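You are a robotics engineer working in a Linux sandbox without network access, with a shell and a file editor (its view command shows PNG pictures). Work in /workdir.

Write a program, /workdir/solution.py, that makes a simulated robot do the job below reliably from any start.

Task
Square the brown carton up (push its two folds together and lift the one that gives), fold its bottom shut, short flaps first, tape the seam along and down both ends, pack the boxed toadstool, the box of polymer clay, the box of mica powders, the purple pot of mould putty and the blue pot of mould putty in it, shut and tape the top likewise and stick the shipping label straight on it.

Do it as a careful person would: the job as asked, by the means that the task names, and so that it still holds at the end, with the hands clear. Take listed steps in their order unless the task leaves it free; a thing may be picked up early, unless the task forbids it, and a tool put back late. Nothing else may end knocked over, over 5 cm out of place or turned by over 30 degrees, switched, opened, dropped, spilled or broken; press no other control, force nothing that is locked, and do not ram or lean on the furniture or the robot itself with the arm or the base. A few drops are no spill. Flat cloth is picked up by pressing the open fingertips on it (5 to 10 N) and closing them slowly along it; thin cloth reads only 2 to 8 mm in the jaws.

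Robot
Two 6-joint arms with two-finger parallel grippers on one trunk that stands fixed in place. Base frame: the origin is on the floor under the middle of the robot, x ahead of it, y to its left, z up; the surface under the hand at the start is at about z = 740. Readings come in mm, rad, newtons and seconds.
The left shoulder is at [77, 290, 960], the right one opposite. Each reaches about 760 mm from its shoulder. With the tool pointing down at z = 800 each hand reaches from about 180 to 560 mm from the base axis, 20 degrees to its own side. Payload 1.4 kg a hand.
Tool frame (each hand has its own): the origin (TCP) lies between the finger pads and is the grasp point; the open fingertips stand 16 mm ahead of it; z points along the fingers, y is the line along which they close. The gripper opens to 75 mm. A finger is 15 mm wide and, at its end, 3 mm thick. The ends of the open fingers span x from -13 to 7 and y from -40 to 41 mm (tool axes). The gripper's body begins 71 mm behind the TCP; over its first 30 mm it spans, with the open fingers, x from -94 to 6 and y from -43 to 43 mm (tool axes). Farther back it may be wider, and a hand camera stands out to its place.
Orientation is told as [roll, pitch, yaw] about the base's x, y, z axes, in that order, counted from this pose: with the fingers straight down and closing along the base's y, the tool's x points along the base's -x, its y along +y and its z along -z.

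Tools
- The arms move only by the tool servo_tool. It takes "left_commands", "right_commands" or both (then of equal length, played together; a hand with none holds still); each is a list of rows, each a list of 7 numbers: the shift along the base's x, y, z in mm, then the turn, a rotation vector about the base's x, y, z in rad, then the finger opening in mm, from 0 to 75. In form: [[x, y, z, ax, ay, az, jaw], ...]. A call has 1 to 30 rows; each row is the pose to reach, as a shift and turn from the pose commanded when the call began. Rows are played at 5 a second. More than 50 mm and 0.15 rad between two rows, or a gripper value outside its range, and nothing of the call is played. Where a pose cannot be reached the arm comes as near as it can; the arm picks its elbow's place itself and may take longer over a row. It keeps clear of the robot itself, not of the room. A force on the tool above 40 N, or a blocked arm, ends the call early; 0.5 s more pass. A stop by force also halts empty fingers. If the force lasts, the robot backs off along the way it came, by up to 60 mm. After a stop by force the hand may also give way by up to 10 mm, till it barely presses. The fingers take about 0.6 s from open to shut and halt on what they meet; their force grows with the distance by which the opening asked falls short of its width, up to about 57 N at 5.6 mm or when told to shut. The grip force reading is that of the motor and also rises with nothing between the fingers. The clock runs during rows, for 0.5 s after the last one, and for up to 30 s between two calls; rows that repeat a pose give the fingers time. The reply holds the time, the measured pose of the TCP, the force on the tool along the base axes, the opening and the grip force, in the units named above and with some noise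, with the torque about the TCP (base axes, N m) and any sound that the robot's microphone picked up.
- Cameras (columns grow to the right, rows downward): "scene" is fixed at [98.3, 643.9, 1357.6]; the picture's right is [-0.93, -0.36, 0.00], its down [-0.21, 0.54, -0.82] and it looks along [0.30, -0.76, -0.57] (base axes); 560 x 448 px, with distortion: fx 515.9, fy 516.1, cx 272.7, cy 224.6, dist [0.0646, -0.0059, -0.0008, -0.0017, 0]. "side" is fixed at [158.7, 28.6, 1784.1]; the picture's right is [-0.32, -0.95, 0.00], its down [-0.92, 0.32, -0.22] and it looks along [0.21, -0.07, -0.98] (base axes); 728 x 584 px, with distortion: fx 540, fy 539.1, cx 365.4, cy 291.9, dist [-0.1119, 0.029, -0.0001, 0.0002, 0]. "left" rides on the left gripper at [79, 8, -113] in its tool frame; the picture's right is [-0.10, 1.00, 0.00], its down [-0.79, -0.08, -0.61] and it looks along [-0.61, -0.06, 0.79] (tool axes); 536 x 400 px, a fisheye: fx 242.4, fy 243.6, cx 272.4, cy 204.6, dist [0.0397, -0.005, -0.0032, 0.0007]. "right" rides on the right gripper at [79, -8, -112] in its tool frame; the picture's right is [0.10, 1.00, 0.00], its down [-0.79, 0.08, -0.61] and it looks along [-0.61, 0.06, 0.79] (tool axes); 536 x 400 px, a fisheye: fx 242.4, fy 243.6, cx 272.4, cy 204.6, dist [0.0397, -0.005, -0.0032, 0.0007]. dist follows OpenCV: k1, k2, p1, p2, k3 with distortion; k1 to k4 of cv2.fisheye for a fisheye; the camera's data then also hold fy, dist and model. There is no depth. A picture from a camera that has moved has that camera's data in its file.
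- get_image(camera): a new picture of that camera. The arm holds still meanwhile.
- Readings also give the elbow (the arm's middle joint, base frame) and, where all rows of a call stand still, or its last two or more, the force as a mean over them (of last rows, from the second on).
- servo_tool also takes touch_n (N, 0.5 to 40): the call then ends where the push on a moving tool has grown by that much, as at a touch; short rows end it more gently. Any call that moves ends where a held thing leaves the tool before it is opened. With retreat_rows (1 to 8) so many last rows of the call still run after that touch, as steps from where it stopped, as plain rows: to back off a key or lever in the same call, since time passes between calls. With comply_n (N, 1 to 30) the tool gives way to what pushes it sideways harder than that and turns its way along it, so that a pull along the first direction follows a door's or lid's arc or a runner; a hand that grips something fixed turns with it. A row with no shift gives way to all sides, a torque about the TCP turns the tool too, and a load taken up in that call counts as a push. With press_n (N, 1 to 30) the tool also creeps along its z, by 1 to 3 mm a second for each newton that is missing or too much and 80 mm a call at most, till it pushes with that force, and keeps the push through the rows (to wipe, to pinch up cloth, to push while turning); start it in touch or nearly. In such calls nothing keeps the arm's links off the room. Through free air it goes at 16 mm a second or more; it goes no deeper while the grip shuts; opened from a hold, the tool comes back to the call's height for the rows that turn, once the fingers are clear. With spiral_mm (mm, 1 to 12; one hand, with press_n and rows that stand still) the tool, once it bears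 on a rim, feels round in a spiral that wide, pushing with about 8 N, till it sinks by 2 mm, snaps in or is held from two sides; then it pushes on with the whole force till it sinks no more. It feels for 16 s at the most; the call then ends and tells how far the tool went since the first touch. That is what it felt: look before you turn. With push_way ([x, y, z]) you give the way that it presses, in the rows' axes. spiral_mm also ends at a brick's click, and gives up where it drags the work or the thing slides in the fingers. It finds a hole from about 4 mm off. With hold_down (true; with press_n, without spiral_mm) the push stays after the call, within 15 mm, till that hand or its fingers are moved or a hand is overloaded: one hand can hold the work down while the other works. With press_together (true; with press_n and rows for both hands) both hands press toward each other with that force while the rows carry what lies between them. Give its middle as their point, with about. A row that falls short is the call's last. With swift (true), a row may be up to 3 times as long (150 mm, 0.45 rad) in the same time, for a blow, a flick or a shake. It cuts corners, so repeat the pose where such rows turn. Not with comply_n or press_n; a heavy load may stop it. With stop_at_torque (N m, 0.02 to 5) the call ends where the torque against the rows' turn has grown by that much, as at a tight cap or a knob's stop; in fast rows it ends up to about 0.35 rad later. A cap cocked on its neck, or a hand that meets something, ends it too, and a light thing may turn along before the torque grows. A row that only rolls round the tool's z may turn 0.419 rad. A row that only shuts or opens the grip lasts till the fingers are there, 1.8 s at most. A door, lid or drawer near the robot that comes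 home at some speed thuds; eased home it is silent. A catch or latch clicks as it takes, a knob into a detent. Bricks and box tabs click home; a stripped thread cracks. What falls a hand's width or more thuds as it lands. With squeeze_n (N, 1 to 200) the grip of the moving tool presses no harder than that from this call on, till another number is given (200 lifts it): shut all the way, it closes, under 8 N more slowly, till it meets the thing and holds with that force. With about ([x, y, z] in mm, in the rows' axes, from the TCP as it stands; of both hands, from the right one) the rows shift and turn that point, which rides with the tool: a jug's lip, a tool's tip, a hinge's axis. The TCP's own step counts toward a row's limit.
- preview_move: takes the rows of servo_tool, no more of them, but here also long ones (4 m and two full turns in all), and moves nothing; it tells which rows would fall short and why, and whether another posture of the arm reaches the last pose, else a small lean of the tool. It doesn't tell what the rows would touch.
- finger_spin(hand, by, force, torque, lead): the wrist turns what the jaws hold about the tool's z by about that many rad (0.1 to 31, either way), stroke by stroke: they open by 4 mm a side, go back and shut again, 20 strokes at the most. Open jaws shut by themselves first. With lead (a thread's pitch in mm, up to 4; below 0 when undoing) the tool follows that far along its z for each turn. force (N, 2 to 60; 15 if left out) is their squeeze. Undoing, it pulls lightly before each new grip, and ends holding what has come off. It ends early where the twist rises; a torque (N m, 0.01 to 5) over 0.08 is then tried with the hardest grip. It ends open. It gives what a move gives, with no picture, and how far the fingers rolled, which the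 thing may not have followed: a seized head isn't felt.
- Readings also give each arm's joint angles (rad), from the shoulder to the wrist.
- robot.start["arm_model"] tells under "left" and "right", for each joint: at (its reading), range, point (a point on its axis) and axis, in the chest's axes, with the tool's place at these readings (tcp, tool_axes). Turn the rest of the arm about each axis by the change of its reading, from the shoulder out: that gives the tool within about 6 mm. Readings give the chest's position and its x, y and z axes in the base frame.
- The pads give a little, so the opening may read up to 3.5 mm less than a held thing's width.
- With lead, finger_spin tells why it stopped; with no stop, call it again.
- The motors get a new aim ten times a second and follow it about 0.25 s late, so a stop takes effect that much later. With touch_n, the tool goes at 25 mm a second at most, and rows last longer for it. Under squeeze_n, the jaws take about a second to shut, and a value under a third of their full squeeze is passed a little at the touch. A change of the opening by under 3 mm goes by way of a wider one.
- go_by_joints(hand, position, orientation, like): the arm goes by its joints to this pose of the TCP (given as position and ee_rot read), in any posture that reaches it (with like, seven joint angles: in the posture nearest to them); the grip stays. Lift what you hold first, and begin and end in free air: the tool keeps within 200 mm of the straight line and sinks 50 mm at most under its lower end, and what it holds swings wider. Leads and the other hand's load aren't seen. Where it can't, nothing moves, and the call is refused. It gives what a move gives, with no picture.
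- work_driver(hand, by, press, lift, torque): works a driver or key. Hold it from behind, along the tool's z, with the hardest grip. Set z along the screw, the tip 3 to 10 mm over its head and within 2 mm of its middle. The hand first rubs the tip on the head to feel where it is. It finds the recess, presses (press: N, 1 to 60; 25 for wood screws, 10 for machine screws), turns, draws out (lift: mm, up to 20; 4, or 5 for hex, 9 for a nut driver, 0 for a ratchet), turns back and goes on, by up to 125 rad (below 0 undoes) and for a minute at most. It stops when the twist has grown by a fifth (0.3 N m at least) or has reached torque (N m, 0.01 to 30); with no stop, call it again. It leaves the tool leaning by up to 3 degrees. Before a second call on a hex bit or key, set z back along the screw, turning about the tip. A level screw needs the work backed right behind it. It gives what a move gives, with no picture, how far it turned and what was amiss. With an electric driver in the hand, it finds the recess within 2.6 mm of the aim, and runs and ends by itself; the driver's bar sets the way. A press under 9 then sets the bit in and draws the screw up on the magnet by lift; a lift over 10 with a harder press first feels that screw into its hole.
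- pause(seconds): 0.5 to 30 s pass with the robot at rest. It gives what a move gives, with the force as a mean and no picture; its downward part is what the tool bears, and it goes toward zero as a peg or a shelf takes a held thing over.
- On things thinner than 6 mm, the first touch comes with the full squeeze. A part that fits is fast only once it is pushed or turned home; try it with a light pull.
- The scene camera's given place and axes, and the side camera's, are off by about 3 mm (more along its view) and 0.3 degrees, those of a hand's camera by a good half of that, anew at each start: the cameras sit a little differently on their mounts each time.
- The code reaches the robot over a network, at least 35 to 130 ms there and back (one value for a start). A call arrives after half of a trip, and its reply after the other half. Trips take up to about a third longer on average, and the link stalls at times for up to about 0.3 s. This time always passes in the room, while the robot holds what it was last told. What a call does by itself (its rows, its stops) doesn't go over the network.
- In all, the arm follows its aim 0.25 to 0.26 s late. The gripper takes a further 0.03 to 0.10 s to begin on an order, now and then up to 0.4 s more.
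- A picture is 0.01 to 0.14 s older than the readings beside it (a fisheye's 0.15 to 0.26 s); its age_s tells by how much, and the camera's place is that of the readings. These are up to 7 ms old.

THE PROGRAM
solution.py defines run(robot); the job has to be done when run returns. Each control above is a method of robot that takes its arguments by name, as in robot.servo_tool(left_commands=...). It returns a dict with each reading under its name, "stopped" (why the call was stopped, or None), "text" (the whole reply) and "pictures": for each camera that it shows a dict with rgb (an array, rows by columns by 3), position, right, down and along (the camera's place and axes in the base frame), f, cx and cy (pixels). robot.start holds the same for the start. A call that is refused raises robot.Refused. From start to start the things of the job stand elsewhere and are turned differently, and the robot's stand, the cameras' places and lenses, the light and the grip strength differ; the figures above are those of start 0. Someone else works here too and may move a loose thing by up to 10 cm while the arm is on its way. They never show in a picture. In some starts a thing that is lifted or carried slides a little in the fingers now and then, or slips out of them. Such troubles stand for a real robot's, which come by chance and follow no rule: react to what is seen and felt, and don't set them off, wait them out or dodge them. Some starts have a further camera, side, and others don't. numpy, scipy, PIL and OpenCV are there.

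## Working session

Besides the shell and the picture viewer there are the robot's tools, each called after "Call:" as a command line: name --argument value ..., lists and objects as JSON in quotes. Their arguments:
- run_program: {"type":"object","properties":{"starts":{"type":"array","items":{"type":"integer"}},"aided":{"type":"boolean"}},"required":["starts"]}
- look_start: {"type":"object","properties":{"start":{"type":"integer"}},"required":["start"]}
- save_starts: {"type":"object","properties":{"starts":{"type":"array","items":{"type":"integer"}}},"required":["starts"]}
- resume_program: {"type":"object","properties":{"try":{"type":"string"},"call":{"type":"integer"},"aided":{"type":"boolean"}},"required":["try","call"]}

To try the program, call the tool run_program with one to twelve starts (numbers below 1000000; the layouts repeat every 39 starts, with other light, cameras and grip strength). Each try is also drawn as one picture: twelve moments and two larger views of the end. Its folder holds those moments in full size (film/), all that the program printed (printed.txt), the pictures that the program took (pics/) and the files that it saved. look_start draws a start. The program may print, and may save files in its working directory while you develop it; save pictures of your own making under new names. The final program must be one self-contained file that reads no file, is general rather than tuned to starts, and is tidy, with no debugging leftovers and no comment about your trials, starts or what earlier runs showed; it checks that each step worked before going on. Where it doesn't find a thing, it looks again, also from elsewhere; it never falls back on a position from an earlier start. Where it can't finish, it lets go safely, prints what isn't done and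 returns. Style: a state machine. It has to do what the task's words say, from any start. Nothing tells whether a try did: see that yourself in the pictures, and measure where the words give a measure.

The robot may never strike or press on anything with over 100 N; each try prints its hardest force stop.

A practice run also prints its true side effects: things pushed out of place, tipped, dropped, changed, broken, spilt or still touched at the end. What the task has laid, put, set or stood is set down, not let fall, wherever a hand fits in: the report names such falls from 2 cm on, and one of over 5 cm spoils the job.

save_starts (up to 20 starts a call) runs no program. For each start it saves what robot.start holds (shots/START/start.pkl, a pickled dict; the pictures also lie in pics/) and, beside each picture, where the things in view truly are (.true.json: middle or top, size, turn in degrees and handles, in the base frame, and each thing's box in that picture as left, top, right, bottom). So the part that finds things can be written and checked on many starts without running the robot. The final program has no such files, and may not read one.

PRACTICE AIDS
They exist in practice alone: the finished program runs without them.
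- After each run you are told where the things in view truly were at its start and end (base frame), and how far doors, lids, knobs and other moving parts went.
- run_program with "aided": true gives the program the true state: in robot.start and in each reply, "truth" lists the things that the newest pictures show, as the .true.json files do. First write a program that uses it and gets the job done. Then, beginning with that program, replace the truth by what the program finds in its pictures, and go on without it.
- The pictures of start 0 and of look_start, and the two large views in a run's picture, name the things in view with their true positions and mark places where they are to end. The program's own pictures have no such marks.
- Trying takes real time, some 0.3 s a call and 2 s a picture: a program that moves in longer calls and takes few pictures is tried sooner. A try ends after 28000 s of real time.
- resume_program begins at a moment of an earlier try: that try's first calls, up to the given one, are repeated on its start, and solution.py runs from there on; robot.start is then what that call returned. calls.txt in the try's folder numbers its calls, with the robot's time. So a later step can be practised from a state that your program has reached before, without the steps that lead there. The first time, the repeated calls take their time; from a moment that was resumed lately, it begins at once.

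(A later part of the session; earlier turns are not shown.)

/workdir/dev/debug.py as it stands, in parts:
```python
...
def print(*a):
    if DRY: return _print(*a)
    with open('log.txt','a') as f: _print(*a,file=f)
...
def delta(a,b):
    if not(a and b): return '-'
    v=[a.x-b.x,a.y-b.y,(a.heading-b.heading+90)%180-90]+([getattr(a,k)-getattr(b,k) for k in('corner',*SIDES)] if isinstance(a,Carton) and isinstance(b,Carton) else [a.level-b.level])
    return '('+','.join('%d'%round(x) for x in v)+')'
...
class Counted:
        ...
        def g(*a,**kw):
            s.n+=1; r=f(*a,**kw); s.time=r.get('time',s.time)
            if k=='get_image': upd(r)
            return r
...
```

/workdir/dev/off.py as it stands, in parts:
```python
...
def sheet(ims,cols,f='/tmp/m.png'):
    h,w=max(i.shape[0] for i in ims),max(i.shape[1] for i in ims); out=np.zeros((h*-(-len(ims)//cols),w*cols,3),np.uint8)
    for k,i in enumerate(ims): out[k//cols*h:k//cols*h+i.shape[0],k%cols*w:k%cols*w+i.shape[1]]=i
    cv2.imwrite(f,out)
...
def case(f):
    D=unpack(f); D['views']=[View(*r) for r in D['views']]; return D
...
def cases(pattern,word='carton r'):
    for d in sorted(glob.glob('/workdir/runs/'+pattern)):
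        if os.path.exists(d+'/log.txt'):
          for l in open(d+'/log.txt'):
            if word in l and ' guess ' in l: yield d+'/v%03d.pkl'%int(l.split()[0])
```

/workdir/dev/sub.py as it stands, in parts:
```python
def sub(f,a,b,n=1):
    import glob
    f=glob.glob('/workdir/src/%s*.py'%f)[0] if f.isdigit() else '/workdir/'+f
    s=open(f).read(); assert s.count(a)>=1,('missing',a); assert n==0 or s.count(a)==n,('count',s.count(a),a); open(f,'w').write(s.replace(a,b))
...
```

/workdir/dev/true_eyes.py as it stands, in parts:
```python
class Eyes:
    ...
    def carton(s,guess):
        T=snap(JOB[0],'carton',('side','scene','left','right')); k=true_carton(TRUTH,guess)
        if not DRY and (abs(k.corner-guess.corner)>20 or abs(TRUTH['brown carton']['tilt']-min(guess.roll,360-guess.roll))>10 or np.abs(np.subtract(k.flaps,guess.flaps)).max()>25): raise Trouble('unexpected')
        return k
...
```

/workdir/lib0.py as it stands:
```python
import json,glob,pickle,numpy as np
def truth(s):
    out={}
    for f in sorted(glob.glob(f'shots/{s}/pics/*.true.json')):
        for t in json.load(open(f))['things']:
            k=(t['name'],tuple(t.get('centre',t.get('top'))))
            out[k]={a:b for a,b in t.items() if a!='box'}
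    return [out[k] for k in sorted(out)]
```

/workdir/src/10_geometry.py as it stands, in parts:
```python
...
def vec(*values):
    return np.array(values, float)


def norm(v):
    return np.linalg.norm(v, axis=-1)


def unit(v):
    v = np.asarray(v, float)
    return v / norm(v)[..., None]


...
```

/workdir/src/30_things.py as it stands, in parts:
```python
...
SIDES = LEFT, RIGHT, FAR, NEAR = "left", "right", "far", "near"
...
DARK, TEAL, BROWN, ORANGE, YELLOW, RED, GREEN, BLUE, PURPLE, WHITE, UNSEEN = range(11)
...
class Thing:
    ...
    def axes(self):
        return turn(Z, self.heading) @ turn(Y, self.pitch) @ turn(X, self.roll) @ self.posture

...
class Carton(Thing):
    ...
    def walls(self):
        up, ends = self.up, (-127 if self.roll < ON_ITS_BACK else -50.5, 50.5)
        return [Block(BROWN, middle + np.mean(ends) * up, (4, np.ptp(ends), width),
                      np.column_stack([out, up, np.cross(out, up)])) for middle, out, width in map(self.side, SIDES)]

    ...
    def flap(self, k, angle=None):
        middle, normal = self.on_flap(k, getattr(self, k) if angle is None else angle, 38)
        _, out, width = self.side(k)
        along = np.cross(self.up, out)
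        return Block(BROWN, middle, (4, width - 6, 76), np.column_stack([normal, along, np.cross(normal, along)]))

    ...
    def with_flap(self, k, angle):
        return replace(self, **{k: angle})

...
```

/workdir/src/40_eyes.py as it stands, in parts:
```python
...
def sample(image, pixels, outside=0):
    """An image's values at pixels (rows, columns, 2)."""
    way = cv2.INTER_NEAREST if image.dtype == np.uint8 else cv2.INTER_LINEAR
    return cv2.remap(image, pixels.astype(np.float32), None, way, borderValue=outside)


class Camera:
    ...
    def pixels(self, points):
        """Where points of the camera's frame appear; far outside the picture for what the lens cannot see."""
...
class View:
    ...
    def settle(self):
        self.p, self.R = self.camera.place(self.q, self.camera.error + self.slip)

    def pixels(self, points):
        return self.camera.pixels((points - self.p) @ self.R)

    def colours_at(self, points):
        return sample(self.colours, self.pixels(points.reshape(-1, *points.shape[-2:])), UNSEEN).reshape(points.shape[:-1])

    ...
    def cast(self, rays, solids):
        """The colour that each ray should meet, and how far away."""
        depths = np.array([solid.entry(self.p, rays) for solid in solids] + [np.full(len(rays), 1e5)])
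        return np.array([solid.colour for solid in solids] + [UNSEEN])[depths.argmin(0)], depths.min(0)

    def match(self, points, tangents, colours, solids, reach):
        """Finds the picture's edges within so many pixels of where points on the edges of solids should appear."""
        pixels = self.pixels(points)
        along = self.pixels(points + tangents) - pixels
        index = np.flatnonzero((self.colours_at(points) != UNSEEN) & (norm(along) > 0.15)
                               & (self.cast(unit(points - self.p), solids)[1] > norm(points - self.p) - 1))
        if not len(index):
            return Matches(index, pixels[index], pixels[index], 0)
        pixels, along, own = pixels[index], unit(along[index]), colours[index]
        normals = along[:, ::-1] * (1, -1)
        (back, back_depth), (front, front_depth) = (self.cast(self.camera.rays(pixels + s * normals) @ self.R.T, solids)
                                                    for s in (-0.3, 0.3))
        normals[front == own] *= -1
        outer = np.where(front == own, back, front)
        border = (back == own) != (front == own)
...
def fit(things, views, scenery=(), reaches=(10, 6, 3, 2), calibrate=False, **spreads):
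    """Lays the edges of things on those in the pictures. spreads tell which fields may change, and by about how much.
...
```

```bash
cd /workdir && cat dev/debug.py dev/off.py dev/dry.py dev/sub.py dev/x_label2.py; cat all.sh; ls runs | tail -12; ls runs/059_start1 | head -80; df -h /workdir | tail -1
```

```text
import pickle, time, sys, base64, zlib, io
np.set_printoptions(precision=1,suppress=True,linewidth=200)
TRUTH={}; HEARD=[]; JOB=[None]; COUNT=[0]; DRY=False; CAMS=('scene',); SUPPORT=[0,0]; HYBRID=False; FRESH={}; LINES=[]
_print=print
def print(*a):
    if DRY: return _print(*a)
    with open('log.txt','a') as f: _print(*a,file=f)
def note(rig,reply,rows):
    if max(r[2] for r in rows)>.9: HEARD.append('strain %.2f'%max(r[2] for r in rows)); DRY and print(HEARD.pop(),sys._getframe(3).f_code.co_name,sys._getframe(3).f_lineno)
    HEARD.extend(l[7:] if l.startswith('heard') else l[:90] for l in reply['text'].split('\n') if l.startswith(('heard','right hand','left hand','stopped')))
def rated(arm,score,R):
    if score<.3: print('  tight',sys._getframe(2).f_code.co_name,sys._getframe(2).f_lineno,arm.side,'%.2f'%score)
def upd(r):
    seen={}
    for t in r.get('truth',[]):
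        n=t['name'].replace('brown carton ','')
        if n in seen and 'pot' in n: n+='2'
        seen[n]=t
    for n in ('right wall','back wall'):
        if n in seen and 'left wall' not in seen: seen['left wall']={'now':seen[n]['now'] if n[0]=='r' else 180-seen[n]['now']}
    TRUTH.update(seen); FRESH.update(seen); return seen
def gauge(t):
    a,b=TRUTH.get('gauge',{'g':(t,t)})['g']; p=b.at((t.origin-a.origin)@a.axes)
    return replace(t,x=p[0],y=p[1],heading=t.heading+b.heading-a.heading)
def truly(guess,T=FRESH):
    if DRY: return guess
    if isinstance(guess,Gun) and 'red tape gun' in T and guess.level==TABLE:
        g=T['red tape gun']; p=vec(*g['centre'])+turn(Z,g['yaw'])@vec(37,9,0); return gauge(Gun(p[0],p[1],g['yaw']))
    if isinstance(guess,Printer) and 'shipping label' in T:
        l=T['shipping label']; return gauge(Printer(*l['centre'][:2],l['yaw']+90))
    if isinstance(guess,Flat) and 'brown carton' in T:
        c=T['brown carton']; m=vec(*c['centre'])-turn(Z,c['yaw']+180)@X*75; return gauge(Flat(m[0],m[1],(c['yaw']+180)%360))
    if isinstance(guess,Carton) and 'brown carton' in TRUTH:
        T=TRUTH; c=T['brown carton']; k=replace(guess,x=0,y=0,heading=(c['yaw']+180)%360,corner=T['left wall']['now'])
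        if abs(c['tilt']-min(k.roll,360-k.roll))>10: return None
        m=vec(*c['centre'])+76.5*k.across*(-1 if k.roll>=180 else 1)
        end=' top flap' if k.roll>=180 else ' bottom flap'; names=('left','right')+(('front','back') if k.roll>=180 else ('back','front'))
        return gauge(replace(k,x=m[0],y=m[1],**{s:T.get(n+end,{'now':0})['now'] for s,n in zip(SIDES,names)}))
    if isinstance(guess,Item):
        c=[gauge(replace(guess,x=t['centre'][0],y=t['centre'][1],heading=guess.heading if guess.round else t['yaw'],level=t['centre'][2]-t['size'][2]/2)) for n,t in T.items() if 'size' in t and n.rstrip('2') in guess.name]
        return min(c,key=lambda t:norm(t.origin-guess.origin)) if c else None
def delta(a,b):
    if not(a and b): return '-'
    v=[a.x-b.x,a.y-b.y,(a.heading-b.heading+90)%180-90]+([getattr(a,k)-getattr(b,k) for k in('corner',*SIDES)] if isinstance(a,Carton) and isinstance(b,Carton) else [a.level-b.level])
    return '('+','.join('%d'%round(x) for x in v)+')'
def show(k):
    return '%s%d(%d,%d,%d)c%d[%d,%d,%d,%d]'%('r',*np.round([k.roll,k.x,k.y,k.heading,k.corner,k.left,k.right,k.far,k.near])) if isinstance(k,Carton) else '(%d,%d,%d)'%(k.x,k.y,k.heading) if k else '-'
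def heard():
    s='+'.join(HEARD).replace(', ',''); HEARD.clear(); return s
def surveyed(job,views,support):
    open('survey.pkl','wb').write(pack_state((job,[v.raw for v in views],TRUTH),1))
    TRUTH.pop('gauge',0); t=truly(job.carton,TRUTH)
    if t: TRUTH['gauge']={'g':(t,job.carton)}
    print('survey',show(job.carton),delta(job.carton,t),'%.2f'%(support[:,0]/support[:,1].clip(1)).min(),*[delta(k,truly(k,TRUTH)) for k in job.things()[1:]],heard())
_View=View.__init__
def _init(s,camera,rgb,q,balls): _View(s,camera,rgb,q,balls); s.raw=(camera,rgb,q,balls)
View.__init__=_init
_look=Eyes.look
def look(s,*a,**k): FRESH.clear(); return [] if DRY else _look(s,*a,**k)
Eyes.look=look
_locate=locate
def locate(thing,views,scenery=(),**k):
    if DRY: return thing
    t=truly(thing); t0=time.time()
    got=t if HYBRID and isinstance(thing,Carton) else _locate(thing,views,scenery,**k)
    open(f'v{COUNT[0]:03d}.pkl','wb').write(pack_state(dict(guess=thing,truth=t,got=got,k=k,scenery=scenery,views=[v.raw for v in views]),1))
    f=sys._getframe(1)
    while f.f_code.co_name in('see','<genexpr>','<listcomp>'): f=f.f_back
    print(COUNT[0],f.f_code.co_name,thing.name.split()[-1 if 'pot' not in thing.name else 0],show(t or got),'guess',delta(thing,t or got),'err',delta(got,t) if got else 'NONE','%d/%d'%tuple(SUPPORT),heard()); COUNT[0]+=1
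    return got
def snap(job,tag,cams=None,save=False):
    if DRY: return {}
    FRESH.clear()
    for c in cams or CAMS:
        r=job.rig.robot.get_image(camera=c)
        cv2.imwrite(f's{COUNT[0]:03d}_{tag}_{c}.png',r['pictures'][c]['rgb'][...,::-1])
    seen=FRESH; c=seen.get('brown carton')
    print(COUNT[0],tag,' '.join('%s=%.0f'%(''.join(w[0] for w in n.split()[:2]),t['now']) for n,t in sorted(seen.items()) if abs(t.get('now',0))>2.5 and n not in('back wall','right wall')), ('(%d,%d,%d|%d,%d)'%(*c['centre'],c['yaw']+180,c['tilt'])) if c else '', *['%s(%d,%d,%d)w%.0f'%(a.side[0],*np.round(a.pose()[0]-a.p),a.width) for a in job.rig.arms],heard())
    COUNT[0]+=1
    return seen
class Counted:
    def __init__(s,robot,n,first):
        s._r=robot; s.n=n; s.start={**first,**robot.start}; s.Refused=robot.Refused; s.time=0
    def __getattr__(s,k):
        f=getattr(s._r,k)
        def g(*a,**kw):
            s.n+=1; r=f(*a,**kw); s.time=r.get('time',s.time)
            if k=='get_image': upd(r)
            return r
        return g
def pack_state(o,level=6):
    class P(pickle.Pickler):
        def persistent_id(s,x):
            if isinstance(x,Counted): return 'robot'
            if isinstance(x,type) and x.__module__==Job.__module__: return x.__name__
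    b=io.BytesIO(); P(b).dump(o); return zlib.compress(b.getvalue(),level)
def unpack_state(data,robot=None):
    class U(pickle.Unpickler):
        def persistent_load(s,k): return robot if k=='robot' else globals()[k]
    return U(io.BytesIO(zlib.decompress(data))).load()
def checkpoint(job,name):
    n=job.rig.robot.n; print('CK',n,name,'t=%d'%job.rig.robot.time)
    if not DRY: open(f'ck_{n}.pkl','wb').write(pack_state((job,name,n,TRUTH,COUNT[0])))
def begin(robot):
    robot=Counted(robot,0,{})
    if 'STATE' in globals():
        job,name,robot.n,T,COUNT[0]=unpack_state(base64.b64decode(STATE),robot); TRUTH.update(T)
    else:
        upd(robot.start); job=Job(robot); name='survey'
    JOB[0]=job
    return job,name
def run(robot):
    job,name=begin(robot); state=getattr(job,globals().get('FIRST') or name); visits=Counter()
    while state and state.__name__!=globals().get('LAST'):
        visits[state.__name__]+=1
        if visits[state.__name__]>{'inspect':99,'pack':14,'fold_short_flap':7}.get(state.__name__,2): print('TOO OFTEN'); return
        try: state=state()
        except Trouble as e:
            import traceback; print('TROUBLE',e,[(f.name,f.lineno) for f in traceback.extract_tb(e.__traceback__)[1:]],heard()); return
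        if state!=job.inspect: checkpoint(job,state.__name__ if state else None)
def limits(arm,p,R,jaw,blocks,rise=(0,)):
    out=[]
    for h in rise:
        c,r=arm.balls(arm.angles(p+h*Z,R),jaw); w=arm.room_wanted(); hb=arm.hand_balls(jaw)
        for j,b in enumerate(blocks):
            g=b.distance(c)-r; i=(g/w).argmin(); out.append((round(g[i]/w[i],2),round(g[i],1),h,b.colour,j,hb[i].round().tolist() if i<len(hb) else i-len(hb)))
    print('   limits',*[str(o).replace('np.float64','') for o in sorted(out,key=lambda o:o[0])[:3]])
import sys,pickle,time,os; sys.path.insert(0,'/workdir'); os.environ['OMP_NUM_THREADS']=os.environ['OPENBLAS_NUM_THREADS']='1'
import glob
for f in sorted(glob.glob('/workdir/src/[1-4]*.py')): exec(compile(open(f).read(),f,'exec'))
np.set_printoptions(precision=1,suppress=True,linewidth=220)
from lib0 import truth
def layout(s):
    TT=truth(s); T={t['name'].replace('brown carton ',''):t for t in TT}; out={}
    out['items']=[(t['name'],*t['centre'][:2],t['yaw']) for t in TT if t['name'].startswith(('box','pot'))]
    ref={'brown carton':(75,0),'back bottom flap':(-75,89),'front bottom flap':(75,89),'front top flap':(75,-89),'left wall':(105,0),'inside':(75,45)}
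    k=next(k for k in ref if k in T)
    if 'yaw' in T[k]: h=T[k]['yaw']+180
    else: a=T[k]['axis']; h=math.degrees(math.atan2(a[1],a[0]))%180
    m=vec(*T[k].get('centre',T[k].get('top')))-turn(Z,h)@vec(*ref[k],0)
    out['flat']=Flat(m[0],m[1],h)
    if 'red tape gun' in T: g=T['red tape gun']; p=vec(*g['centre'])+turn(Z,g['yaw'])@vec(37,9,0); out['gun']=Gun(p[0],p[1],g['yaw'])
    l=T['shipping label']; out['printer']=Printer(*l['centre'][:2],l['yaw']+90)
    return out
def overlay(view,things,scale=1.5,scenery=(),reach=0):
    im=cv2.resize(np.uint8(np.clip(view.rgb-8,0,255))[...,::-1],None,fx=scale,fy=scale,interpolation=cv2.INTER_CUBIC)
    e=edges_of(things); P=e[0]; solids=[s for t in (*things,*scenery) for s in t.looks()]
    vis=view.cast(unit(P-view.p),solids)[1]>norm(P-view.p)-1
    for u in view.pixels(P[vis]):
        if u[0]>0: cv2.circle(im,tuple(np.int32(((u+.5)*scale-.5)*8)),7,(0,0,255),-1,cv2.LINE_AA,3)
    if reach:
        for u in view.match(*e,solids,reach).pixels: cv2.circle(im,tuple(np.int32(((u+.5)*scale-.5)*8)),7,(0,255,0),-1,cv2.LINE_AA,3)
    return im
def sheet(ims,cols,f='/tmp/m.png'):
    h,w=max(i.shape[0] for i in ims),max(i.shape[1] for i in ims); out=np.zeros((h*-(-len(ims)//cols),w*cols,3),np.uint8)
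    for k,i in enumerate(ims): out[k//cols*h:k//cols*h+i.shape[0],k%cols*w:k%cols*w+i.shape[1]]=i
    cv2.imwrite(f,out)
def diff(a,b,m=180): return '(%d,%d,%d)'%tuple(np.round((a.x-b.x,a.y-b.y,(a.heading-b.heading+m/2)%m-m/2)))
def load_log(s,run='057'):
    class Rb: pass
    D=pickle.load(open(f'/workdir/runs/{run}_start{s}/log.pkl','rb')); r=Rb(); r.start=D['start']; rig=Rig(r); eyes=Eyes(rig); V=[]; L=layout(s)
    for e in D['log']:
        for a in rig.arms: a.__dict__.update(e['arms'][a.side])
        c=eyes.cameras[e['cam']]
        v=View(c,e['pic']['rgb'],c.arm and c.arm.true_angles(),all_of(a.balls(a.true_angles()) for a in rig.arms)); v.tag=e['tag']; V.append(v)
        if c.arm: v.raw=c.arm.q,c.arm.way,sum(c.arm.torques(c.arm.q,NO_PUSH))
        for g in e['truth']:
            if g['name']=='red tape gun': p=vec(*g['centre'])+turn(Z,g['yaw'])@vec(37,9,0); L['gun']=Gun(p[0],p[1],g['yaw'])
            if g['name']=='leaflet' and g['centre'][1]>-400: L['leaf']=Leaflet(*g['centre'][:2],g['yaw']+90)
    return rig,eyes,V,L
def fd(a,b,m=180): return '(%.1f,%.1f,%.1f)'%(a.x-b.x,a.y-b.y,(a.heading-b.heading+m/2)%m-m/2)
import io,zlib
SUPPORT=[0,0]
def unpack(f):
    class U(pickle.Unpickler):
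        def persistent_load(s,k): return None if k=='robot' else globals().get(k) or type(k,(),{})
    return U(io.BytesIO(zlib.decompress(open(f,'rb').read()))).load()
def case(f):
    D=unpack(f); D['views']=[View(*r) for r in D['views']]; return D
exec('def delta'+open('/workdir/dev/debug.py').read().split('def delta')[1].split('def heard')[0])
def cases(pattern,word='carton r'):
    for d in sorted(glob.glob('/workdir/runs/'+pattern)):
        if os.path.exists(d+'/log.txt'):
          for l in open(d+'/log.txt'):
            if word in l and ' guess ' in l: yield d+'/v%03d.pkl'%int(l.split()[0])
import os; os.environ['OMP_NUM_THREADS']=os.environ['OPENBLAS_NUM_THREADS']='1'
import sys,pickle,numpy as np,time,base64
sys.path.insert(0,'/workdir'); import solution as S
class Fake:
    class Refused(Exception): pass
    def __init__(s):
        s.start=pickle.load(open(f'/workdir/shots/1/start.pkl','rb')); s.r=dict(s.start); s.r['text']='time'
        s.ch={}; s.cmd={}; s.q={}
        for d in S.unpack_state(base64.b64decode(S.STATE),None)[0].rig.arms: s.ch[d.side]=d.nominal; s.cmd[d.side]=d.sent; s.r[d.side+"_joint angles"]=np.insert(d.q,2,0)
    def servo_tool(s,**k):
        for a in s.ch:
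            if a+'_commands' in k:
                p,R=s.cmd[a]; arm=getattr(S.JOB[0],a)
                for row in k[a+'_commands']:
                    s.cmd[a]=(p+row[:3],S.rot(row[3:6])@R)
                s.q[a]=arm.aim-arm.offset-arm.FLEX*sum(arm.torques(arm.aim,arm.push))
                s.r[a+'_joint angles']=np.insert(s.q[a],2,0); s.r[a+'_grip_width']=row[6]; s.r[a+'_position']=s.cmd[a][0]
                s.r[a+'_ee_rot']=S.Rotation.from_matrix(s.cmd[a][1]@S.DOWN).as_euler('xyz'); n=len(k[a+'_commands'])
        s.r['time']+=n/5+.5
        return dict(s.r)
    def pause(s,seconds): s.r['time']+=seconds; return dict(s.r)
    def get_image(s,camera): return dict(s.r)
    def preview_move(s,**k): return dict(s.r)
    def go_by_joints(s,**k): return dict(s.r)
files=[os.path.abspath(f) for f in sys.argv[1:]]; os.makedirs('/tmp/dry',exist_ok=True); os.chdir('/tmp/dry'); S.DRY=True
for ck in files:
    print('==',ck[9:]); S.STATE=base64.b64encode(open(ck,'rb').read()); f=Fake()
    t=time.time(); S.run(f); print('time %d cpu %d'%(f.r['time'],time.time()-t))
def sub(f,a,b,n=1):
    import glob
    f=glob.glob('/workdir/src/%s*.py'%f)[0] if f.isdigit() else '/workdir/'+f
    s=open(f).read(); assert s.count(a)>=1,('missing',a); assert n==0 or s.count(a)==n,('count',s.count(a),a); open(f,'w').write(s.replace(a,b))
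def method(f,name,text):
    import glob,re
    f=glob.glob('/workdir/src/%s*.py'%f)[0]; s=open(f).read()
    m=list(re.finditer(r'^( *)def %s\(.*?(?=^\1(?:def |@|# ---|class )|^\S|\Z)'%name,s,re.S|re.M)); assert len(m)==1,(name,len(m)); m=m[0]
    old=m.group(0); open(f,'w').write(s[:m.start()]+(text.strip('\n')+old[len(old.rstrip('\n')):] if text else '')+s[m.end():])
def lab(self,tag,cams=('right','scene')):
    s=snap(self,tag,cams); print('    ',*[v for k,v in s.get('shipping label',{}).items() if k not in('box','name','size')],self.right.pose()[0])
def trial(self):
    arm,left,move=self.right,self.left,self.rig.move
    top,t,n=self.carton.frame(); top=top+2*Z
    grip=(turn(Y,28)).T@arm.R
    G=[(s,b) for s in (1,-1) for b in range(20,61,5)]
    ch=np.array([turn(Z,bearing(s*t))@turn(Y,b)@grip for s,b in G])
    pts=np.array([top-42*s*t+5*Z for s,b in G])
    sc=arm.rate(np.stack([pts+80*Z,pts],1),ch[:,None],10,self.room(),self.carton.body())
    print([(g,round(x,2)) for g,x in zip(G,sc.tolist())])
    i=(np.minimum(sc,.5)-np.array(G)[:,1]/100).argmax(); R,end=ch[i],pts[i]; u=G[i][0]*t
    move({arm:[(arm.p+40*Z,)]})
    self.go(arm,end+120*Z+30*u,R,0)
    lab(self,'above')
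    move({arm:[(end+60*Z+22*u,),(end+40*Z+10*u,)]},speed=30); lab(self,'touch')
    move({arm:[(end+20*Z+3*u,),(end,)]},speed=30); lab(self,'down')
    left.steer(TIP); p=top+25*u
    RL=self.choose(left,[p,p+30*Z],ANY_WAY,0,(),self.carton.body(),arm.balls(),liking=-.5*ANY_WAY[:,2,2])
    self.go(left,p+30*Z,RL,0)
    move({left:[(p+2*Z,),pushing(-6*Z)]},speed=40); lab(self,'press')
    move({arm:jaws(8)+[(end-30*u+8*Z,)]},speed=20); lab(self,'out')
    move({arm:[(end-60*u+40*Z,)]},speed=40); lab(self,'away')
    move({left:[pushing(NO_PUSH),(p+40*Z,)]},speed=40); lab(self,'free',('right','scene','left'))
Job.trial=trial
#!/bin/bash
# dry run on all synthetic layouts
cd /workdir; python3 dev/dry.py syn/0?.pkl > /tmp/d0.txt 2>&1 & python3 dev/dry.py syn/1?.pkl > /tmp/d1.txt 2>&1; wait
cat /tmp/d0.txt /tmp/d1.txt | grep -v -E "^CK|gun in hand${V:+|$V}" | tr -s ' ' | tr '\n' ';' | sed 's/== syn\//\n/g; s/.pkl//g; s/tight //g'
058_start17
058_start2
058_start6
059_start0
059_start1
059_start15
059_start17
059_start2
059_start6
060_start0
061_start1
062_start1
calls.txt
ck_122.pkl
ck_136.pkl
ck_151.pkl
ck_170.pkl
ck_193.pkl
ck_73.pkl
ck_96.pkl
film
film.png
log.txt
pics
printed.txt
s003_push_scene.png
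s004_up_scene.png
s005_up_scene.png
s006_over_scene.png
s008_pinched_scene.png
s009_carried_scene.png
s011_bent_scene.png
s013_bent_scene.png
s015_pressed_scene.png
s016_far_scene.png
s017_near_scene.png
s021_gun_scene.png
s022_begun_scene.png
s023_beside_scene.png
s024_along_scene.png
s025_down_scene.png
solution.py
survey.pkl
v000.pkl
v001.pkl
v002.pkl
v007.pkl
v010.pkl
v012.pkl
v014.pkl
v018.pkl
v019.pkl
v020.pkl
v026.pkl
v027.pkl
/dev/vda        252G  3.4G   78G   5% /
```

```bash
cd /workdir && grep -h "carton r" runs/059_start*/log.txt runs/06*/log.txt runs/058*/log.txt | cut -c1-110; cat runs/062_start1/log.txt | cut -c1-150
```

```text
7 find carton r0(510,-4,87)c78[0,0,0,0] guess (-7,-3,3,2,0,0,0,0) err (0,0,0,0,0,0,0,0) 341/356 
10 find carton r90(473,-67,139)c71[0,0,-7,0] guess (7,-3,0,7,0,0,7,0) err (0,0,0,0,0,0,0,0) 341/356 
12 find carton r90(460,-28,149)c86[0,76,-7,-2] guess (-3,-20,-10,3,0,0,0,2) err (0,0,0,0,0,0,0,0) 341/356 
14 find carton r90(465,-26,144)c87[78,74,-7,-2] guess (-8,-1,5,2,-2,2,0,0) err (0,0,0,0,0,0,0,0) 341/356 
18 confirm carton r90(463,-26,144)c89[90,90,90,90] guess (2,1,0,-2,0,0,0,0) err (0,0,0,0,0,0,0,0) 341/356 
7 find carton r0(483,-223,104)c78[0,0,0,0] guess (-2,3,4,2,0,0,0,0) err (0,0,0,0,0,0,0,0) 259/283 
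10 find carton r90(464,-216,129)c71[0,0,-8,0] guess (6,-4,0,7,0,0,8,0) err (0,0,0,0,0,0,0,0) 259/283 
12 find carton r90(456,-187,139)c81[0,21,-8,-2] guess (-4,-8,-10,8,0,55,0,2) err (0,0,0,0,0,0,0,0) 259/283 
14 find carton r90(457,-160,147)c86[0,76,-8,-2] guess (-9,-19,-8,3,0,0,0,0) err (0,0,0,0,0,0,0,0) 259/283 
16 find carton r90(459,-163,142)c87[78,74,-8,-2] guess (-5,6,5,2,-2,2,0,0) err (0,0,0,0,0,0,0,0) 259/283 
20 confirm carton r90(458,-167,141)c89[90,90,90,90] guess (2,4,1,-2,0,0,0,0) err (0,0,0,0,0,0,0,0) 259/283 
29 find carton r90(360,-32,90)c87[90,90,90,90] guess (97,-135,51,1,0,0,0,0) err (0,0,0,0,0,0,0,0) 223/244 
33 find carton r270(306,-350,129)c87[1,-1,1,1] guess (164,130,0,0,-1,1,-1,-1) err (0,0,0,0,0,0,0,0) 223/244 
7 find carton r0(460,-139,93)c78[0,0,0,0] guess (0,4,5,2,0,0,0,0) err (0,0,0,0,0,0,0,0) 282/324 
10 find carton r90(474,-78,137)c71[0,0,-5,0] guess (6,-2,1,6,0,0,5,0) err (0,0,0,0,0,0,0,0) 282/324 
12 find carton r90(461,-45,146)c86[0,75,-6,-2] guess (-1,-14,-9,3,0,1,0,2) err (0,0,0,0,0,0,0,0) 282/324 
14 find carton r90(466,-46,140)c87[74,72,-6,-2] guess (-8,3,6,2,2,2,0,0) err (0,0,0,0,0,0,0,0) 282/324 
18 confirm carton r90(467,-44,140)c88[90,90,89,90] guess (-1,-1,0,-2,0,0,1,0) err (0,0,0,0,0,0,0,0) 282/324 
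27 find carton r90(359,80,104)c88[88,89,53,41] guess (107,-125,36,1,2,1,36,49) err (0,0,0,0,0,0,0,0) 184/227 
[-120.   -0.  -60.] [-1.2  0.8 -1.2] force [ 0.1 -0.3  0.4] 
[-117.   -0.  -60.] [ 1.4  0.8 -1. ] force [ 4.9 -0.3  0.3] 
[-117.   -0.   -6.] [ 1.4 -0.1  0.7] force [4.9 0.1 0.5] rip
[-115.    0.    4.] [6.4 4.7 5. ] force [ 2.5 -0.3 -0. ] 
[-108.   -0.   10.] [20.7  4.6  3.4] force [ 0.7 -0.5 -0.6] 
[-98.  -0.  10.] [15.1  1.4  3.6] force [ 0.   0.1 -2.8] 
[-90.  -0.  10.] [8.1 3.3 3.6] force [ 0.4 -0.2 -6.5] rip
[-60.   0.  10.] [0.8 3.5 3.8] force [ 0.9 -0.2 -6.3] rip
[-10.  -0.  10.] [3.2 3.8 3.3] force [ 0.7 -0.1 -6.3] riprip
[40. -0. 10.] [5.8 2.5 2. ] force [ 0.3  0.4 -6.6] riprip
[88.  0. 10.] [3.2 2.3 2.1] force [ 0.5  0.2 -6.4] rip
[100.  -0.  10.] [0.1 0.4 1. ] force [ 0.6  0.  -4.1] rip
[108.  -0.  10.] [ 0.2 -0.3  0.5] force [ 0.2  0.2 -2.1] 
[115.   0.   6.] [ 3.3 -0.3 -3.8] force [-0.9  0.2 -1.2] 
[118.  -0.  -3.] [ 0.6 -3.3 -5.5] force [-2.1  0.3 -1. ] 
[118.  -0. -12.] [-0.6 -4.2 -4.7] force [-5.1  0.4 -0.6] rip
[118.  -0. -60.] [-0.1 -3.7 -3. ] force [-5.3  0.6 -0.9] rip
[124.   0. -60.] [ 2.  -1.4 -2.4] force [-0.4  0.4  0.1] 
[175.   0. -35.] [0.6 1.1 1. ] force [-0.  -0.1 -0.1] 
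[175.   0.  50.] [ 2.2  2.4 -3. ] force [ 0.2 -0.5  0.5] snap
21 lay_gun gun (504,-393,46) guess (1,3,0,0) err (-1,2,0,0) 183/230 
22 done bb=90 fb=90 lb=90 lw=89 rb=90 (415,-91,866|144,90) l(-2,-1,0)w74 r(-1,1,2)w75 
CK 253 None t=479
```

```bash
cd /workdir && cat > dev/f1.py <<'E'
from off import *
ims=[]
for f in ['059_start1/v014','059_start1/v018','059_start15/v033']:
    D=case('/workdir/runs/'+f+'.pkl'); t=D['truth']
    for v in D['views']:
        c=v.pixels(t.middle+40*Z).astype(int); im=np.uint8(np.clip(v.rgb-8,0,255))[...,::-1]
        im=cv2.copyMakeBorder(im,200,200,200,200,0)[c[1]+200-125:c[1]+200+125,c[0]+200-125:c[0]+200+125]
        ims.append(cv2.resize(im,None,fx=1.4,fy=1.4,interpolation=cv2.INTER_CUBIC))
    while len(ims)%4: ims.append(ims[-1]*0)
sheet(ims,4)
E
cd dev && python3 f1.py
```

```text
(no output)
```

View /tmp/m.png

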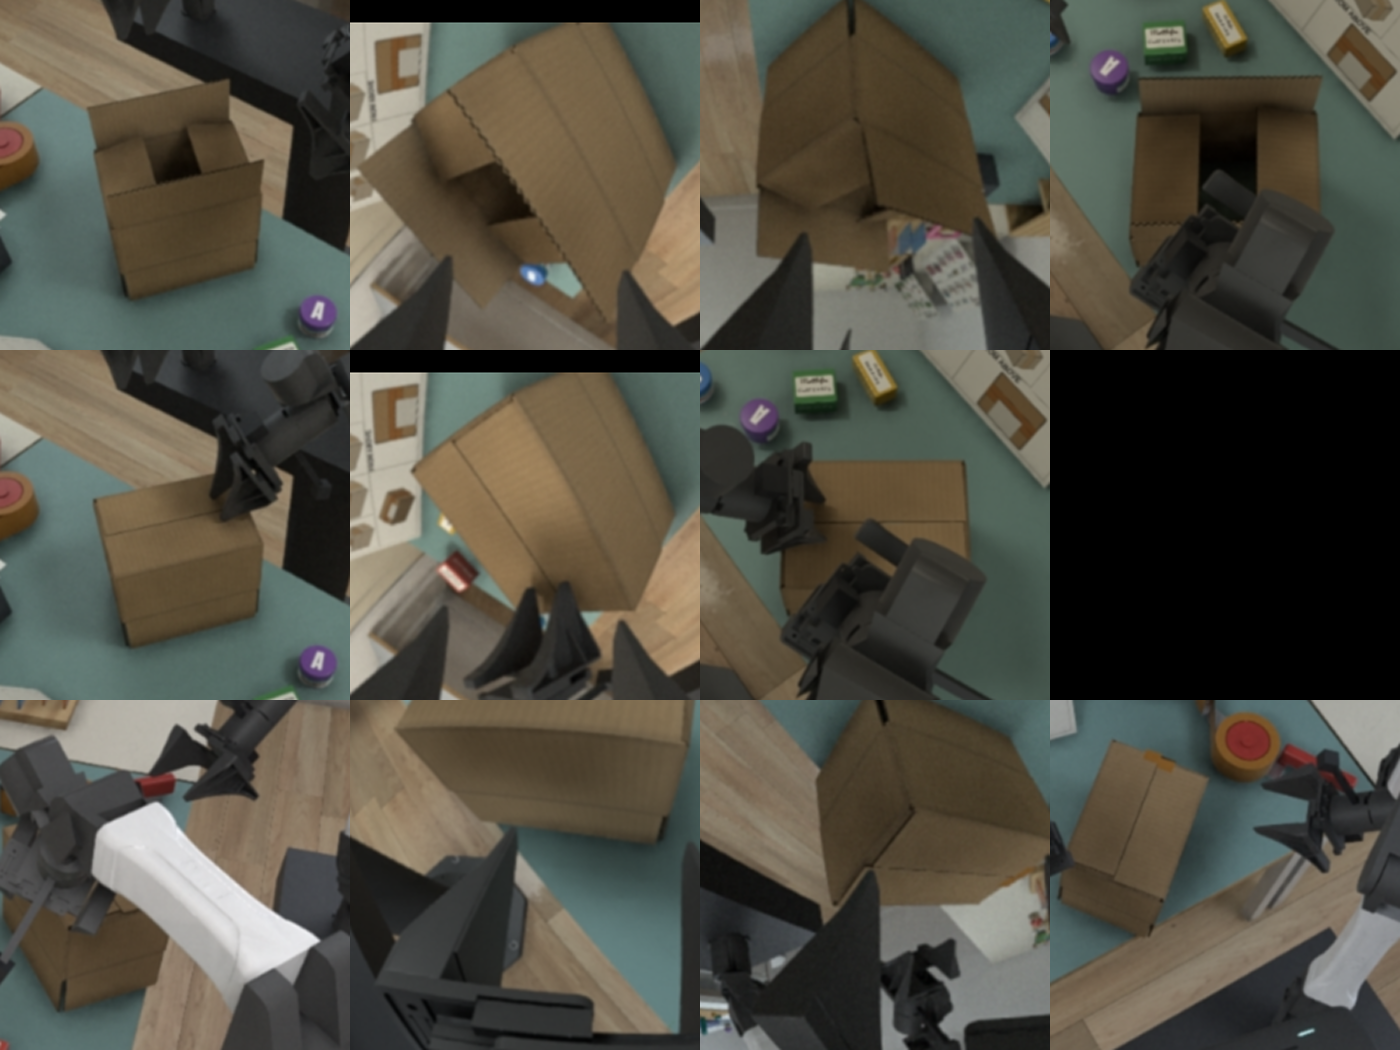

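```bash
cd /workdir && cat > /tmp/ed.py <<'E'
import sys; sys.path.insert(0,'/workdir/dev')
from sub import *
sub('40','''    def match(self, points''','''    def shows(self, points, solids):
        """Which points are in plain sight."""
        return (self.colours_at(points) != UNSEEN) & (self.cast(unit(points - self.p), solids)[1] > norm(points - self.p) - 1)

    def contrast(self, points, tangents):
        """From 0 to 1, how plainly the picture has an edge at each point in that direction."""
        pixels = self.pixels(points)
        along = unit(self.pixels(points + tangents) - pixels + 1e-9)[:, None]
        steps = np.linspace(-2, 2, 5)[:, None]
        patch = np.log([sample(self.rgb, pixels[:, None] + 2 * s * along + steps * along[..., ::-1] * (1, -1), 1).sum(-1)
                        for s in steps])
        return np.tanh(np.maximum(np.ptp(patch.mean(0), axis=1) - np.ptp(patch.mean(2), axis=0), 0) / 0.12)

    def match(self, points''')
sub('40','''        index = np.flatnonzero((self.colours_at(points) != UNSEEN) & (norm(along) > 0.15)
                               & (self.cast(unit(points - self.p), solids)[1] > norm(points - self.p) - 1))
''','''        index = np.flatnonzero(self.shows(points, solids) & (norm(along) > 0.15))
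''')
sub('40','''def locate(thing''','''def flap_angle(carton, k, views):
    """The angle at which a flap's rim and face agree best with the pictures."""
    angles = np.arange(-40, 101, 2)
    flaps = [carton.flap(k, angle) for angle in angles]
    rim = [(0, s, 1) for s in np.linspace(-0.9, 0.9, 16)] + [(0, s, r) for s in (-1, 1) for r in np.linspace(-0.4, 0.8, 4)]
    face = [(0, s, r) for s in np.linspace(-0.8, 0.8, 8) for r in (0.1, 0.5, 0.8)]
    outward = vec(1, 1, np.sign(carton.flap(k, 0).axes[:, 2] @ carton.up))
    rim, face = (np.concatenate([flap.centre + (part * outward * flap.half) @ flap.axes.T for flap in flaps]) for part in (rim, face))
    tangents = np.concatenate([np.repeat(flap.axes.T[1:], (16, 8), 0) for flap in flaps])
    others = carton.walls() + [carton.flap(j) for j in SIDES if j != k]
    score = -abs(angles - getattr(carton, k)) / 30
    for view in views:
        votes = ((view.contrast(rim, tangents) - 0.3) * view.shows(rim, others)
                 - ~np.isin(view.colours_at(face), (BROWN, ORANGE, YELLOW)) * view.shows(face, others) * 0.5)
        score = score + votes.reshape(len(angles), -1).sum(1)
    SCORES[k] = score  # DEBUG
    return float(angles[score.argmax()])


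def locate(thing''')
sub('dev/off.py','SUPPORT=[0,0]','SUPPORT=[0,0]; SCORES={}')
sub('dev/debug.py','SUPPORT=[0,0];','SUPPORT=[0,0]; SCORES={};')
E
python3 /tmp/ed.py; cat > dev/f2.py <<'E'
from off import *
for f in cases('059*'):
    D=case(f); t=D['truth']; V=D['views']; g=D['guess']; out=[]
    if norm(t.origin-g.origin)>60: continue
    for views in (V,[v for v in V if v.camera.name!='side']):
        t0=time.time()
        for v in views: v.slip*=0; v.settle()
        (c,),s=fit([g],views,D['scenery'],reaches=(20,12,6),corner=8)
        d0=delta(c,t); m=[]
        for k in (FAR,NEAR,LEFT,RIGHT):
            c=c.with_flap(k,flap_angle(c,k,views)); sc=SCORES[k]; a=np.arange(-40,101,2); m.append(int(sc.max()-sc[abs(a-a[sc.argmax()])>12].max()))
        (c,),s=fit([c],views,D['scenery'],reaches=(4,2),corner=8)
        out+=[d0[:d0.rfind(',',0,d0.rfind(',',0,d0.rfind(',',0,d0.rfind(','))))],delta(c,t),m,'%d/%d'%tuple(s.sum(0)),'|']
    print(f[18:-4],len(V),*out,'%.1fs'%(time.time()-t0))
E
cd dev; python3 f2.py
```

```text
start1/v007 4 (0,0,0,0 (-1,-1,0,1,-2,0,-4,34) [22, 3, 28, 14] 206/305 | (0,1,0,1 (0,0,0,1,0,0,-4,28) [23, 1, 15, 14] 167/258 | 0.4s
start1/v010 4 (1,3,0,1 (0,2,0,1,0,0,1,-2) [40, 46, 49, 42] 280/339 | (1,2,-1,1 (0,3,-1,1,0,-2,1,0) [22, 28, 38, 30] 168/222 | 0.3s
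start1/v012 4 (-1,0,-1,1 (-2,0,-1,1,0,-2,-1,0) [33, 41, 63, 14] 235/335 | (-1,1,-2,2 (-1,1,-2,2,0,-2,1,2) [24, 23, 40, 6] 164/224 | 0.3s
start1/v014 4 (0,0,-1,1 (-1,0,-1,1,-2,2,-1,0) [41, 31, 21, 9] 206/250 | (0,1,-1,1 (0,1,-1,2,0,2,1,0) [28, 29, 18, 7] 153/192 | 0.3s
start1/v018 3 (0,1,0,0 (0,0,0,0,-2,0,-4,-2) [18, 13, 1, 12] 116/147 | (1,2,0,-1 (1,1,0,-1,0,0,-2,-2) [10, 11, 0, 9] 82/97 | 0.3s
start15/v007 4 (1,1,0,0 (1,0,0,-1,-2,0,0,-2) [44, 2, 37, 22] 222/308 | (1,0,0,-1 (1,0,0,-1,-2,0,0,-10) [28, 4, 25, 14] 165/245 | 0.4s
start15/v010 4 (4,1,-1,1 (3,0,-1,1,-2,-2,0,-2) [20, 47, 35, 20] 276/364 | (3,0,-1,2 (3,-1,-1,2,-2,-2,-2,-2) [15, 22, 19, 6] 206/245 | 0.4s
start15/v012 4 (2,-1,-1,1 (2,-1,-1,1,-2,1,-2,0) [30, 36, 41, 25] 265/345 | (1,1,-1,1 (1,2,-1,2,-2,-1,-2,0) [20, 19, 21, 18] 166/223 | 0.3s
start15/v014 4 (3,-1,-1,0 (3,-1,-1,0,-2,-2,0,0) [45, 42, 29, 20] 254/348 | (3,-1,-1,0 (3,-1,-1,0,-2,-2,0,0) [29, 22, 12, 12] 188/251 | 0.3s
start15/v016 4 (1,0,0,1 (1,1,0,1,0,0,0,0) [35, 35, 19, 23] 276/334 | (1,2,-1,1 (1,2,-1,1,0,0,0,-2) [25, 16, 15, 11] 199/228 | 0.3s
start15/v020 3 (0,2,0,2 (0,2,0,2,0,0,-2,-2) [6, 13, 5, 12] 154/208 | (2,2,-1,1 (1,3,-1,2,0,-2,-2,-4) [8, 7, 3, 12] 115/140 | 0.2s
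start2/v007 4 (0,0,0,0 (0,0,0,0,0,0,0,-8) [20, 2, 26, 5] 220/308 | (-1,-1,0,-1 (-1,-1,0,-1,-4,4,0,-10) [21, 2, 27, 5] 150/214 | 0.3s
start2/v010 4 (1,2,0,1 (0,2,0,1,0,-2,1,-2) [39, 43, 55, 38] 269/335 | (1,2,-1,2 (1,2,-1,3,-2,-2,1,-4) [23, 23, 40, 32] 169/210 | 0.3s
start2/v012 4 (0,0,-1,1 (-1,0,-1,1,2,-3,0,0) [39, 41, 56, 17] 241/322 | (-1,1,-1,1 (-1,1,-2,2,-2,-3,0,0) [20, 25, 35, 8] 165/223 | 0.4s
start2/v014 4 (1,-1,-1,2 (2,1,-1,2,0,-2,2,-2) [35, 39, 24, 20] 249/287 | (1,0,-1,2 (1,0,-1,2,0,-2,0,0) [27, 28, 24, 12] 176/200 | 0.3s
start2/v018 3 (0,1,0,-1 (0,1,0,-1,-2,0,-1,0) [19, 16, 0, 10] 116/137 | (0,1,0,0 (0,0,0,-1,0,0,-1,0) [5, 9, 1, 10] 86/94 | 0.2s
```

```bash
cd /workdir && grep -rh -i -E "out of reach|would meet|commanded pose|short of" runs/*/log.txt runs/*/printed.txt | cut -c1-420 | sort | uniq -c | sort -rn | head -14; cat runs/060_start0/log.txt | cut -c1-400 | tail -12; head -c 1500 runs/059_start1/calls.txt
```

```text
      4 right hand out of reach, approached as far as the arm can: row 1 (row 1: the arm would meet the robo
      2 right hand out of reach, approached as far as the arm can: row 6 (row 6: the arm would meet the robo
      2 <run_path>.Trouble: stopped in row 9 (left hand): the arm was blocked (hand on something outside); the commanded pose is now the measured one
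      1 survey (466,-167,98) (3,5,0,0) 0.78 (0,-2,0,0) (-2,0,0,0) (2,-1,0,0) (2,-1,0,0) (3,-1,0,0) (3,0,0,0) (2,1,0,0) left hand out of reachapproached as far as the arm can: row 11 (row 11: the arm would me
      1 survey (388,-243,92) (1,5,0,0) 0.75 (0,1,0,0) (-1,1,0,0) (1,0,-1,0) (0,0,0,0) (1,1,-1,0) (-1,0,0,0) (0,0,0,0) right hand out of reachapproached as far as the arm can: row 13 (row 13: the arm would m
      1 survey (360,-269,100) (-6,-2,0,0) 0.46 (-1,-1,-1,0) (-1,1,0,0) (2,1,0,0) (2,0,0,0) (2,0,-1,0) (2,0,0,0) (2,1,0,0) right hand out of reachapproached as far as the arm can: row 6 (row 6: the arm would mee
      1 survey (306,-187,94) (-4,0,-1,0) 0.79 (1,2,0,0) (3,1,0,0) (-2,0,1,0) (-1,0,0,0) (-1,1,1,0) (-1,0,1,0) (-1,0,1,0) right hand out of reachapproached as far as the arm can: row 1 (row 1: the arm would mee+right hand out of reachapproached as far as the arm can: row 10 (row 10: joint 6 at its +right hand out of reachapproached as far as the arm can: row 1 (row 1: joint 6 at its en+right hand out of reachapproached as far
      1 right hand out of reach, approached as far as the arm can: row 8 (row 8: the arm would meet the robo
      1 right hand out of reach, approached as far as the arm can: row 7 (row 7: the arm can't take that pose from this posture; short by 20.0 mm and 0.035 rad)
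      1 right hand out of reach, approached as far as the arm can: row 3 (row 3: the arm would meet the robo
      1 right hand out of reach, approached as far as the arm can: row 10 (row 10: the arm would meet the ro
      1 right hand out of reach, approached as far as the arm can: row 10 (row 10: joint 6 at its end (1 is 
      1 right hand out of reach, approached as far as the arm can: row 1 (row 1: joint 6 at its end (1 is at
      1 left hand out of reach, approached as far as the arm can: row 6 (row 6: joint 4 at its end (1 is at the shoulder); short by 17.0 mm and 0.0 rad)
1 1.3 s servo_tool
2 3.1 s servo_tool
3 4.2 s pause
4 4.3 s get_image
5 4.5 s get_image
6 4.7 s get_image
7 4.8 s get_image
8 7.4 s servo_tool
9 9.2 s servo_tool
10 10.3 s pause
11 10.4 s get_image
12 10.6 s get_image
13 10.7 s get_image
14 10.9 s get_image
15 15.1 s servo_tool
16 16.1 s servo_tool
17 17.2 s pause
18 17.3 s get_image
19 19.8 s servo_tool
20 20.8 s pause
21 20.9 s get_image
22 25.3 s servo_tool
23 26.1 s servo_tool
24 27.2 s pause
25 27.3 s get_image
26 30.7 s servo_tool
27 31.8 s pause
28 31.9 s get_image
29 35.3 s servo_tool
30 38.4 s servo_tool
31 39.2 s servo_tool
32 40.3 s pause
33 40.4 s get_image
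34 43.4 s servo_tool
35 44.4 s pause
36 44.5 s get_image
37 47.3 s servo_tool
38 48.3 s pause
39 48.4 s get_image
40 51.5 s servo_tool
41 52.6 s pause
42 52.6 s get_image
43 55.9 s servo_tool
44 58.8 s servo_tool
45 61.2 s servo_tool
46 62.3 s pause
47 62.4 s get_image
48 66.0 s servo_tool
49 67.2 s servo_tool
50 68.3 s pause
51 68.5 s get_image
52 72.5 s servo_tool
53 73.5 s pause
54 73.6 s get_image
55 75.5 s servo_tool
56 76.6 s pause
57 76.7 s get_image
58 79.8 s servo_tool
59 80.8 s pause
60 80.9 s get_image
61 85.2 s servo_tool
62 89.0 s servo_tool
63 89.7 s servo_tool
64 90.8 s pause
65 90.9 s get_image
66 94.2 s servo_tool
67 95.2 s pause
68 95.3 s get_image
69 99.7 s servo_tool
70 101.5 s servo_tool
71 102.5 s pause
72 102.6 s get_image
73 106.3 s servo_tool
74 118.1 s servo_tool
75 119.2 s pause
76 119.3 s get_image
77 119.4 s get_image
78 119.6 s getcat: runs/060_start0/log.txt: No such file or directory
```

```bash
cd /workdir && cat runs/060_start0/printed.txt | cut -c1-700 | head -40; tail -25 runs/060_start0/solution.py | cut -c1-220 | head -24; cat runs/059_start0/log.txt | cut -c1-600
```

```text
GOODS = [Item(name="box of polymer clay", colour=GREEN, size=(62, 54, 34)),
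         Item(name="boxed toadstool", colour=RED, size=(72, 52, 42)),
         Item(name="box of mica powders", colour=YELLOW, size=(76, 36, 32)),
         Item(name="purple pot of mould putty", colour=PURPLE, size=(54, 54, 42)),
         Item(name="blue pot of mould putty", colour=BLUE, size=(54, 54, 42))]


import pickle
def note(*a): pass
def run(robot):
    rig=Rig(robot); rng=np.random.default_rng(0); out=[]
    rig.go(rig.left,vec(300,560,1000),turn(Z,45)@turn(Y,-28)@DOWN,75,TRUNK)
    rig.go(rig.right,vec(400,-300,1000),turn(Y,-28)@DOWN,75,TRUNK)
    a=rig.right; low=a.chain.low.copy(); low[1]=-1
    Q=rng.uniform(low,a.chain.high,(200000,6)); Q[:,0]=rng.uniform(-1.5,1.2,len(Q))
    P=a.chain.forward(Q)[0]; Q=Q[(norm((P-a.base)[:,:2])<400)&(P[:,2]>760)&(P[:,2]<1250)&(P[:,0]>120)][:20000]
    c,r=a.balls(Q,75); g=gaps(c,r,TRUNK+[Drum(0,a.base,(100,100,160))]).min(-1)
    for q in Q[(g<50)&(g>-15)][:500]:
        p,R=a.chain.forward(a.aim+np.linspace(.3,1,30)[:,None]*(q-a.aim))[:2]
        try: t=robot.preview_move(right_commands=[np.r_[x-a.sent[0],rotvec(M@a.sent[1].T),75].tolist() for x,M in zip(p,R)])['text']
        except robot.Refused as e: t='REF '+str(e)
        out.append((a.aim,q,t))
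survey (306,-187,94) (-4,0,-1,0) 0.79 (1,2,0,0) (3,1,0,0) (-2,0,1,0) (-1,0,0,0) (-1,1,1,0) (-1,0,1,0) (-1,0,1,0) right hand out of reachapproached as far as the arm can: row 1 (row 1: the arm would mee+right hand out of reachapproached as far as the arm can: row 10 (row 10: joint 6 at its +right hand out of reachapproached as far as the arm can: row 1 (row 1: joint 6 at its en+right hand out of reachapproached as far as the arm can: row 5 (row 5: joint 4 at its en
CK 75 ready_gun t=105
0 confirm gun (392,-498,10) guess (3,1,0,0) err (2,1,0,0) 179/233 
1 lay_gun gun (392,-498,10) guess (3,-29,0,0) err (2,0,0,0) 175/232 
2 find carton (306,-187,94) guess (0,0,0,0) err (0,0,0,0) 209/241 
CK 95 square t=136
  tight square 1168 left -0.08
3 push  (304,-113,742|95,0) l(4,-14,6)w5 r(68,16,120)w16 right hand out of reachapproached as far as the arm can: row 6 (row 6: joint 4 at its en
4 up  (305,-117,742|94,0) l(7,-20,6)w5 r(24,-42,-65)w16 right hand out of reachapproached as far as the arm can: row 6 (row 6: joint 4 at its en+right hand out of reachapproached as far as the arm can: row 2 (row 2: joint 4 at its en
5 up  (305,-117,742|94,0) l(7,-20,6)w5 r(30,-52,-75)w16 
6 over  (305,-117,742|94,0) l(3,-16,9)w5 r(29,-54,-77)w16 
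TROUBLE the right camera finds no place to look from [('inspect', 1135), ('find', 1120), ('stand_back', 1055), ('vantages', 1048)] 
```

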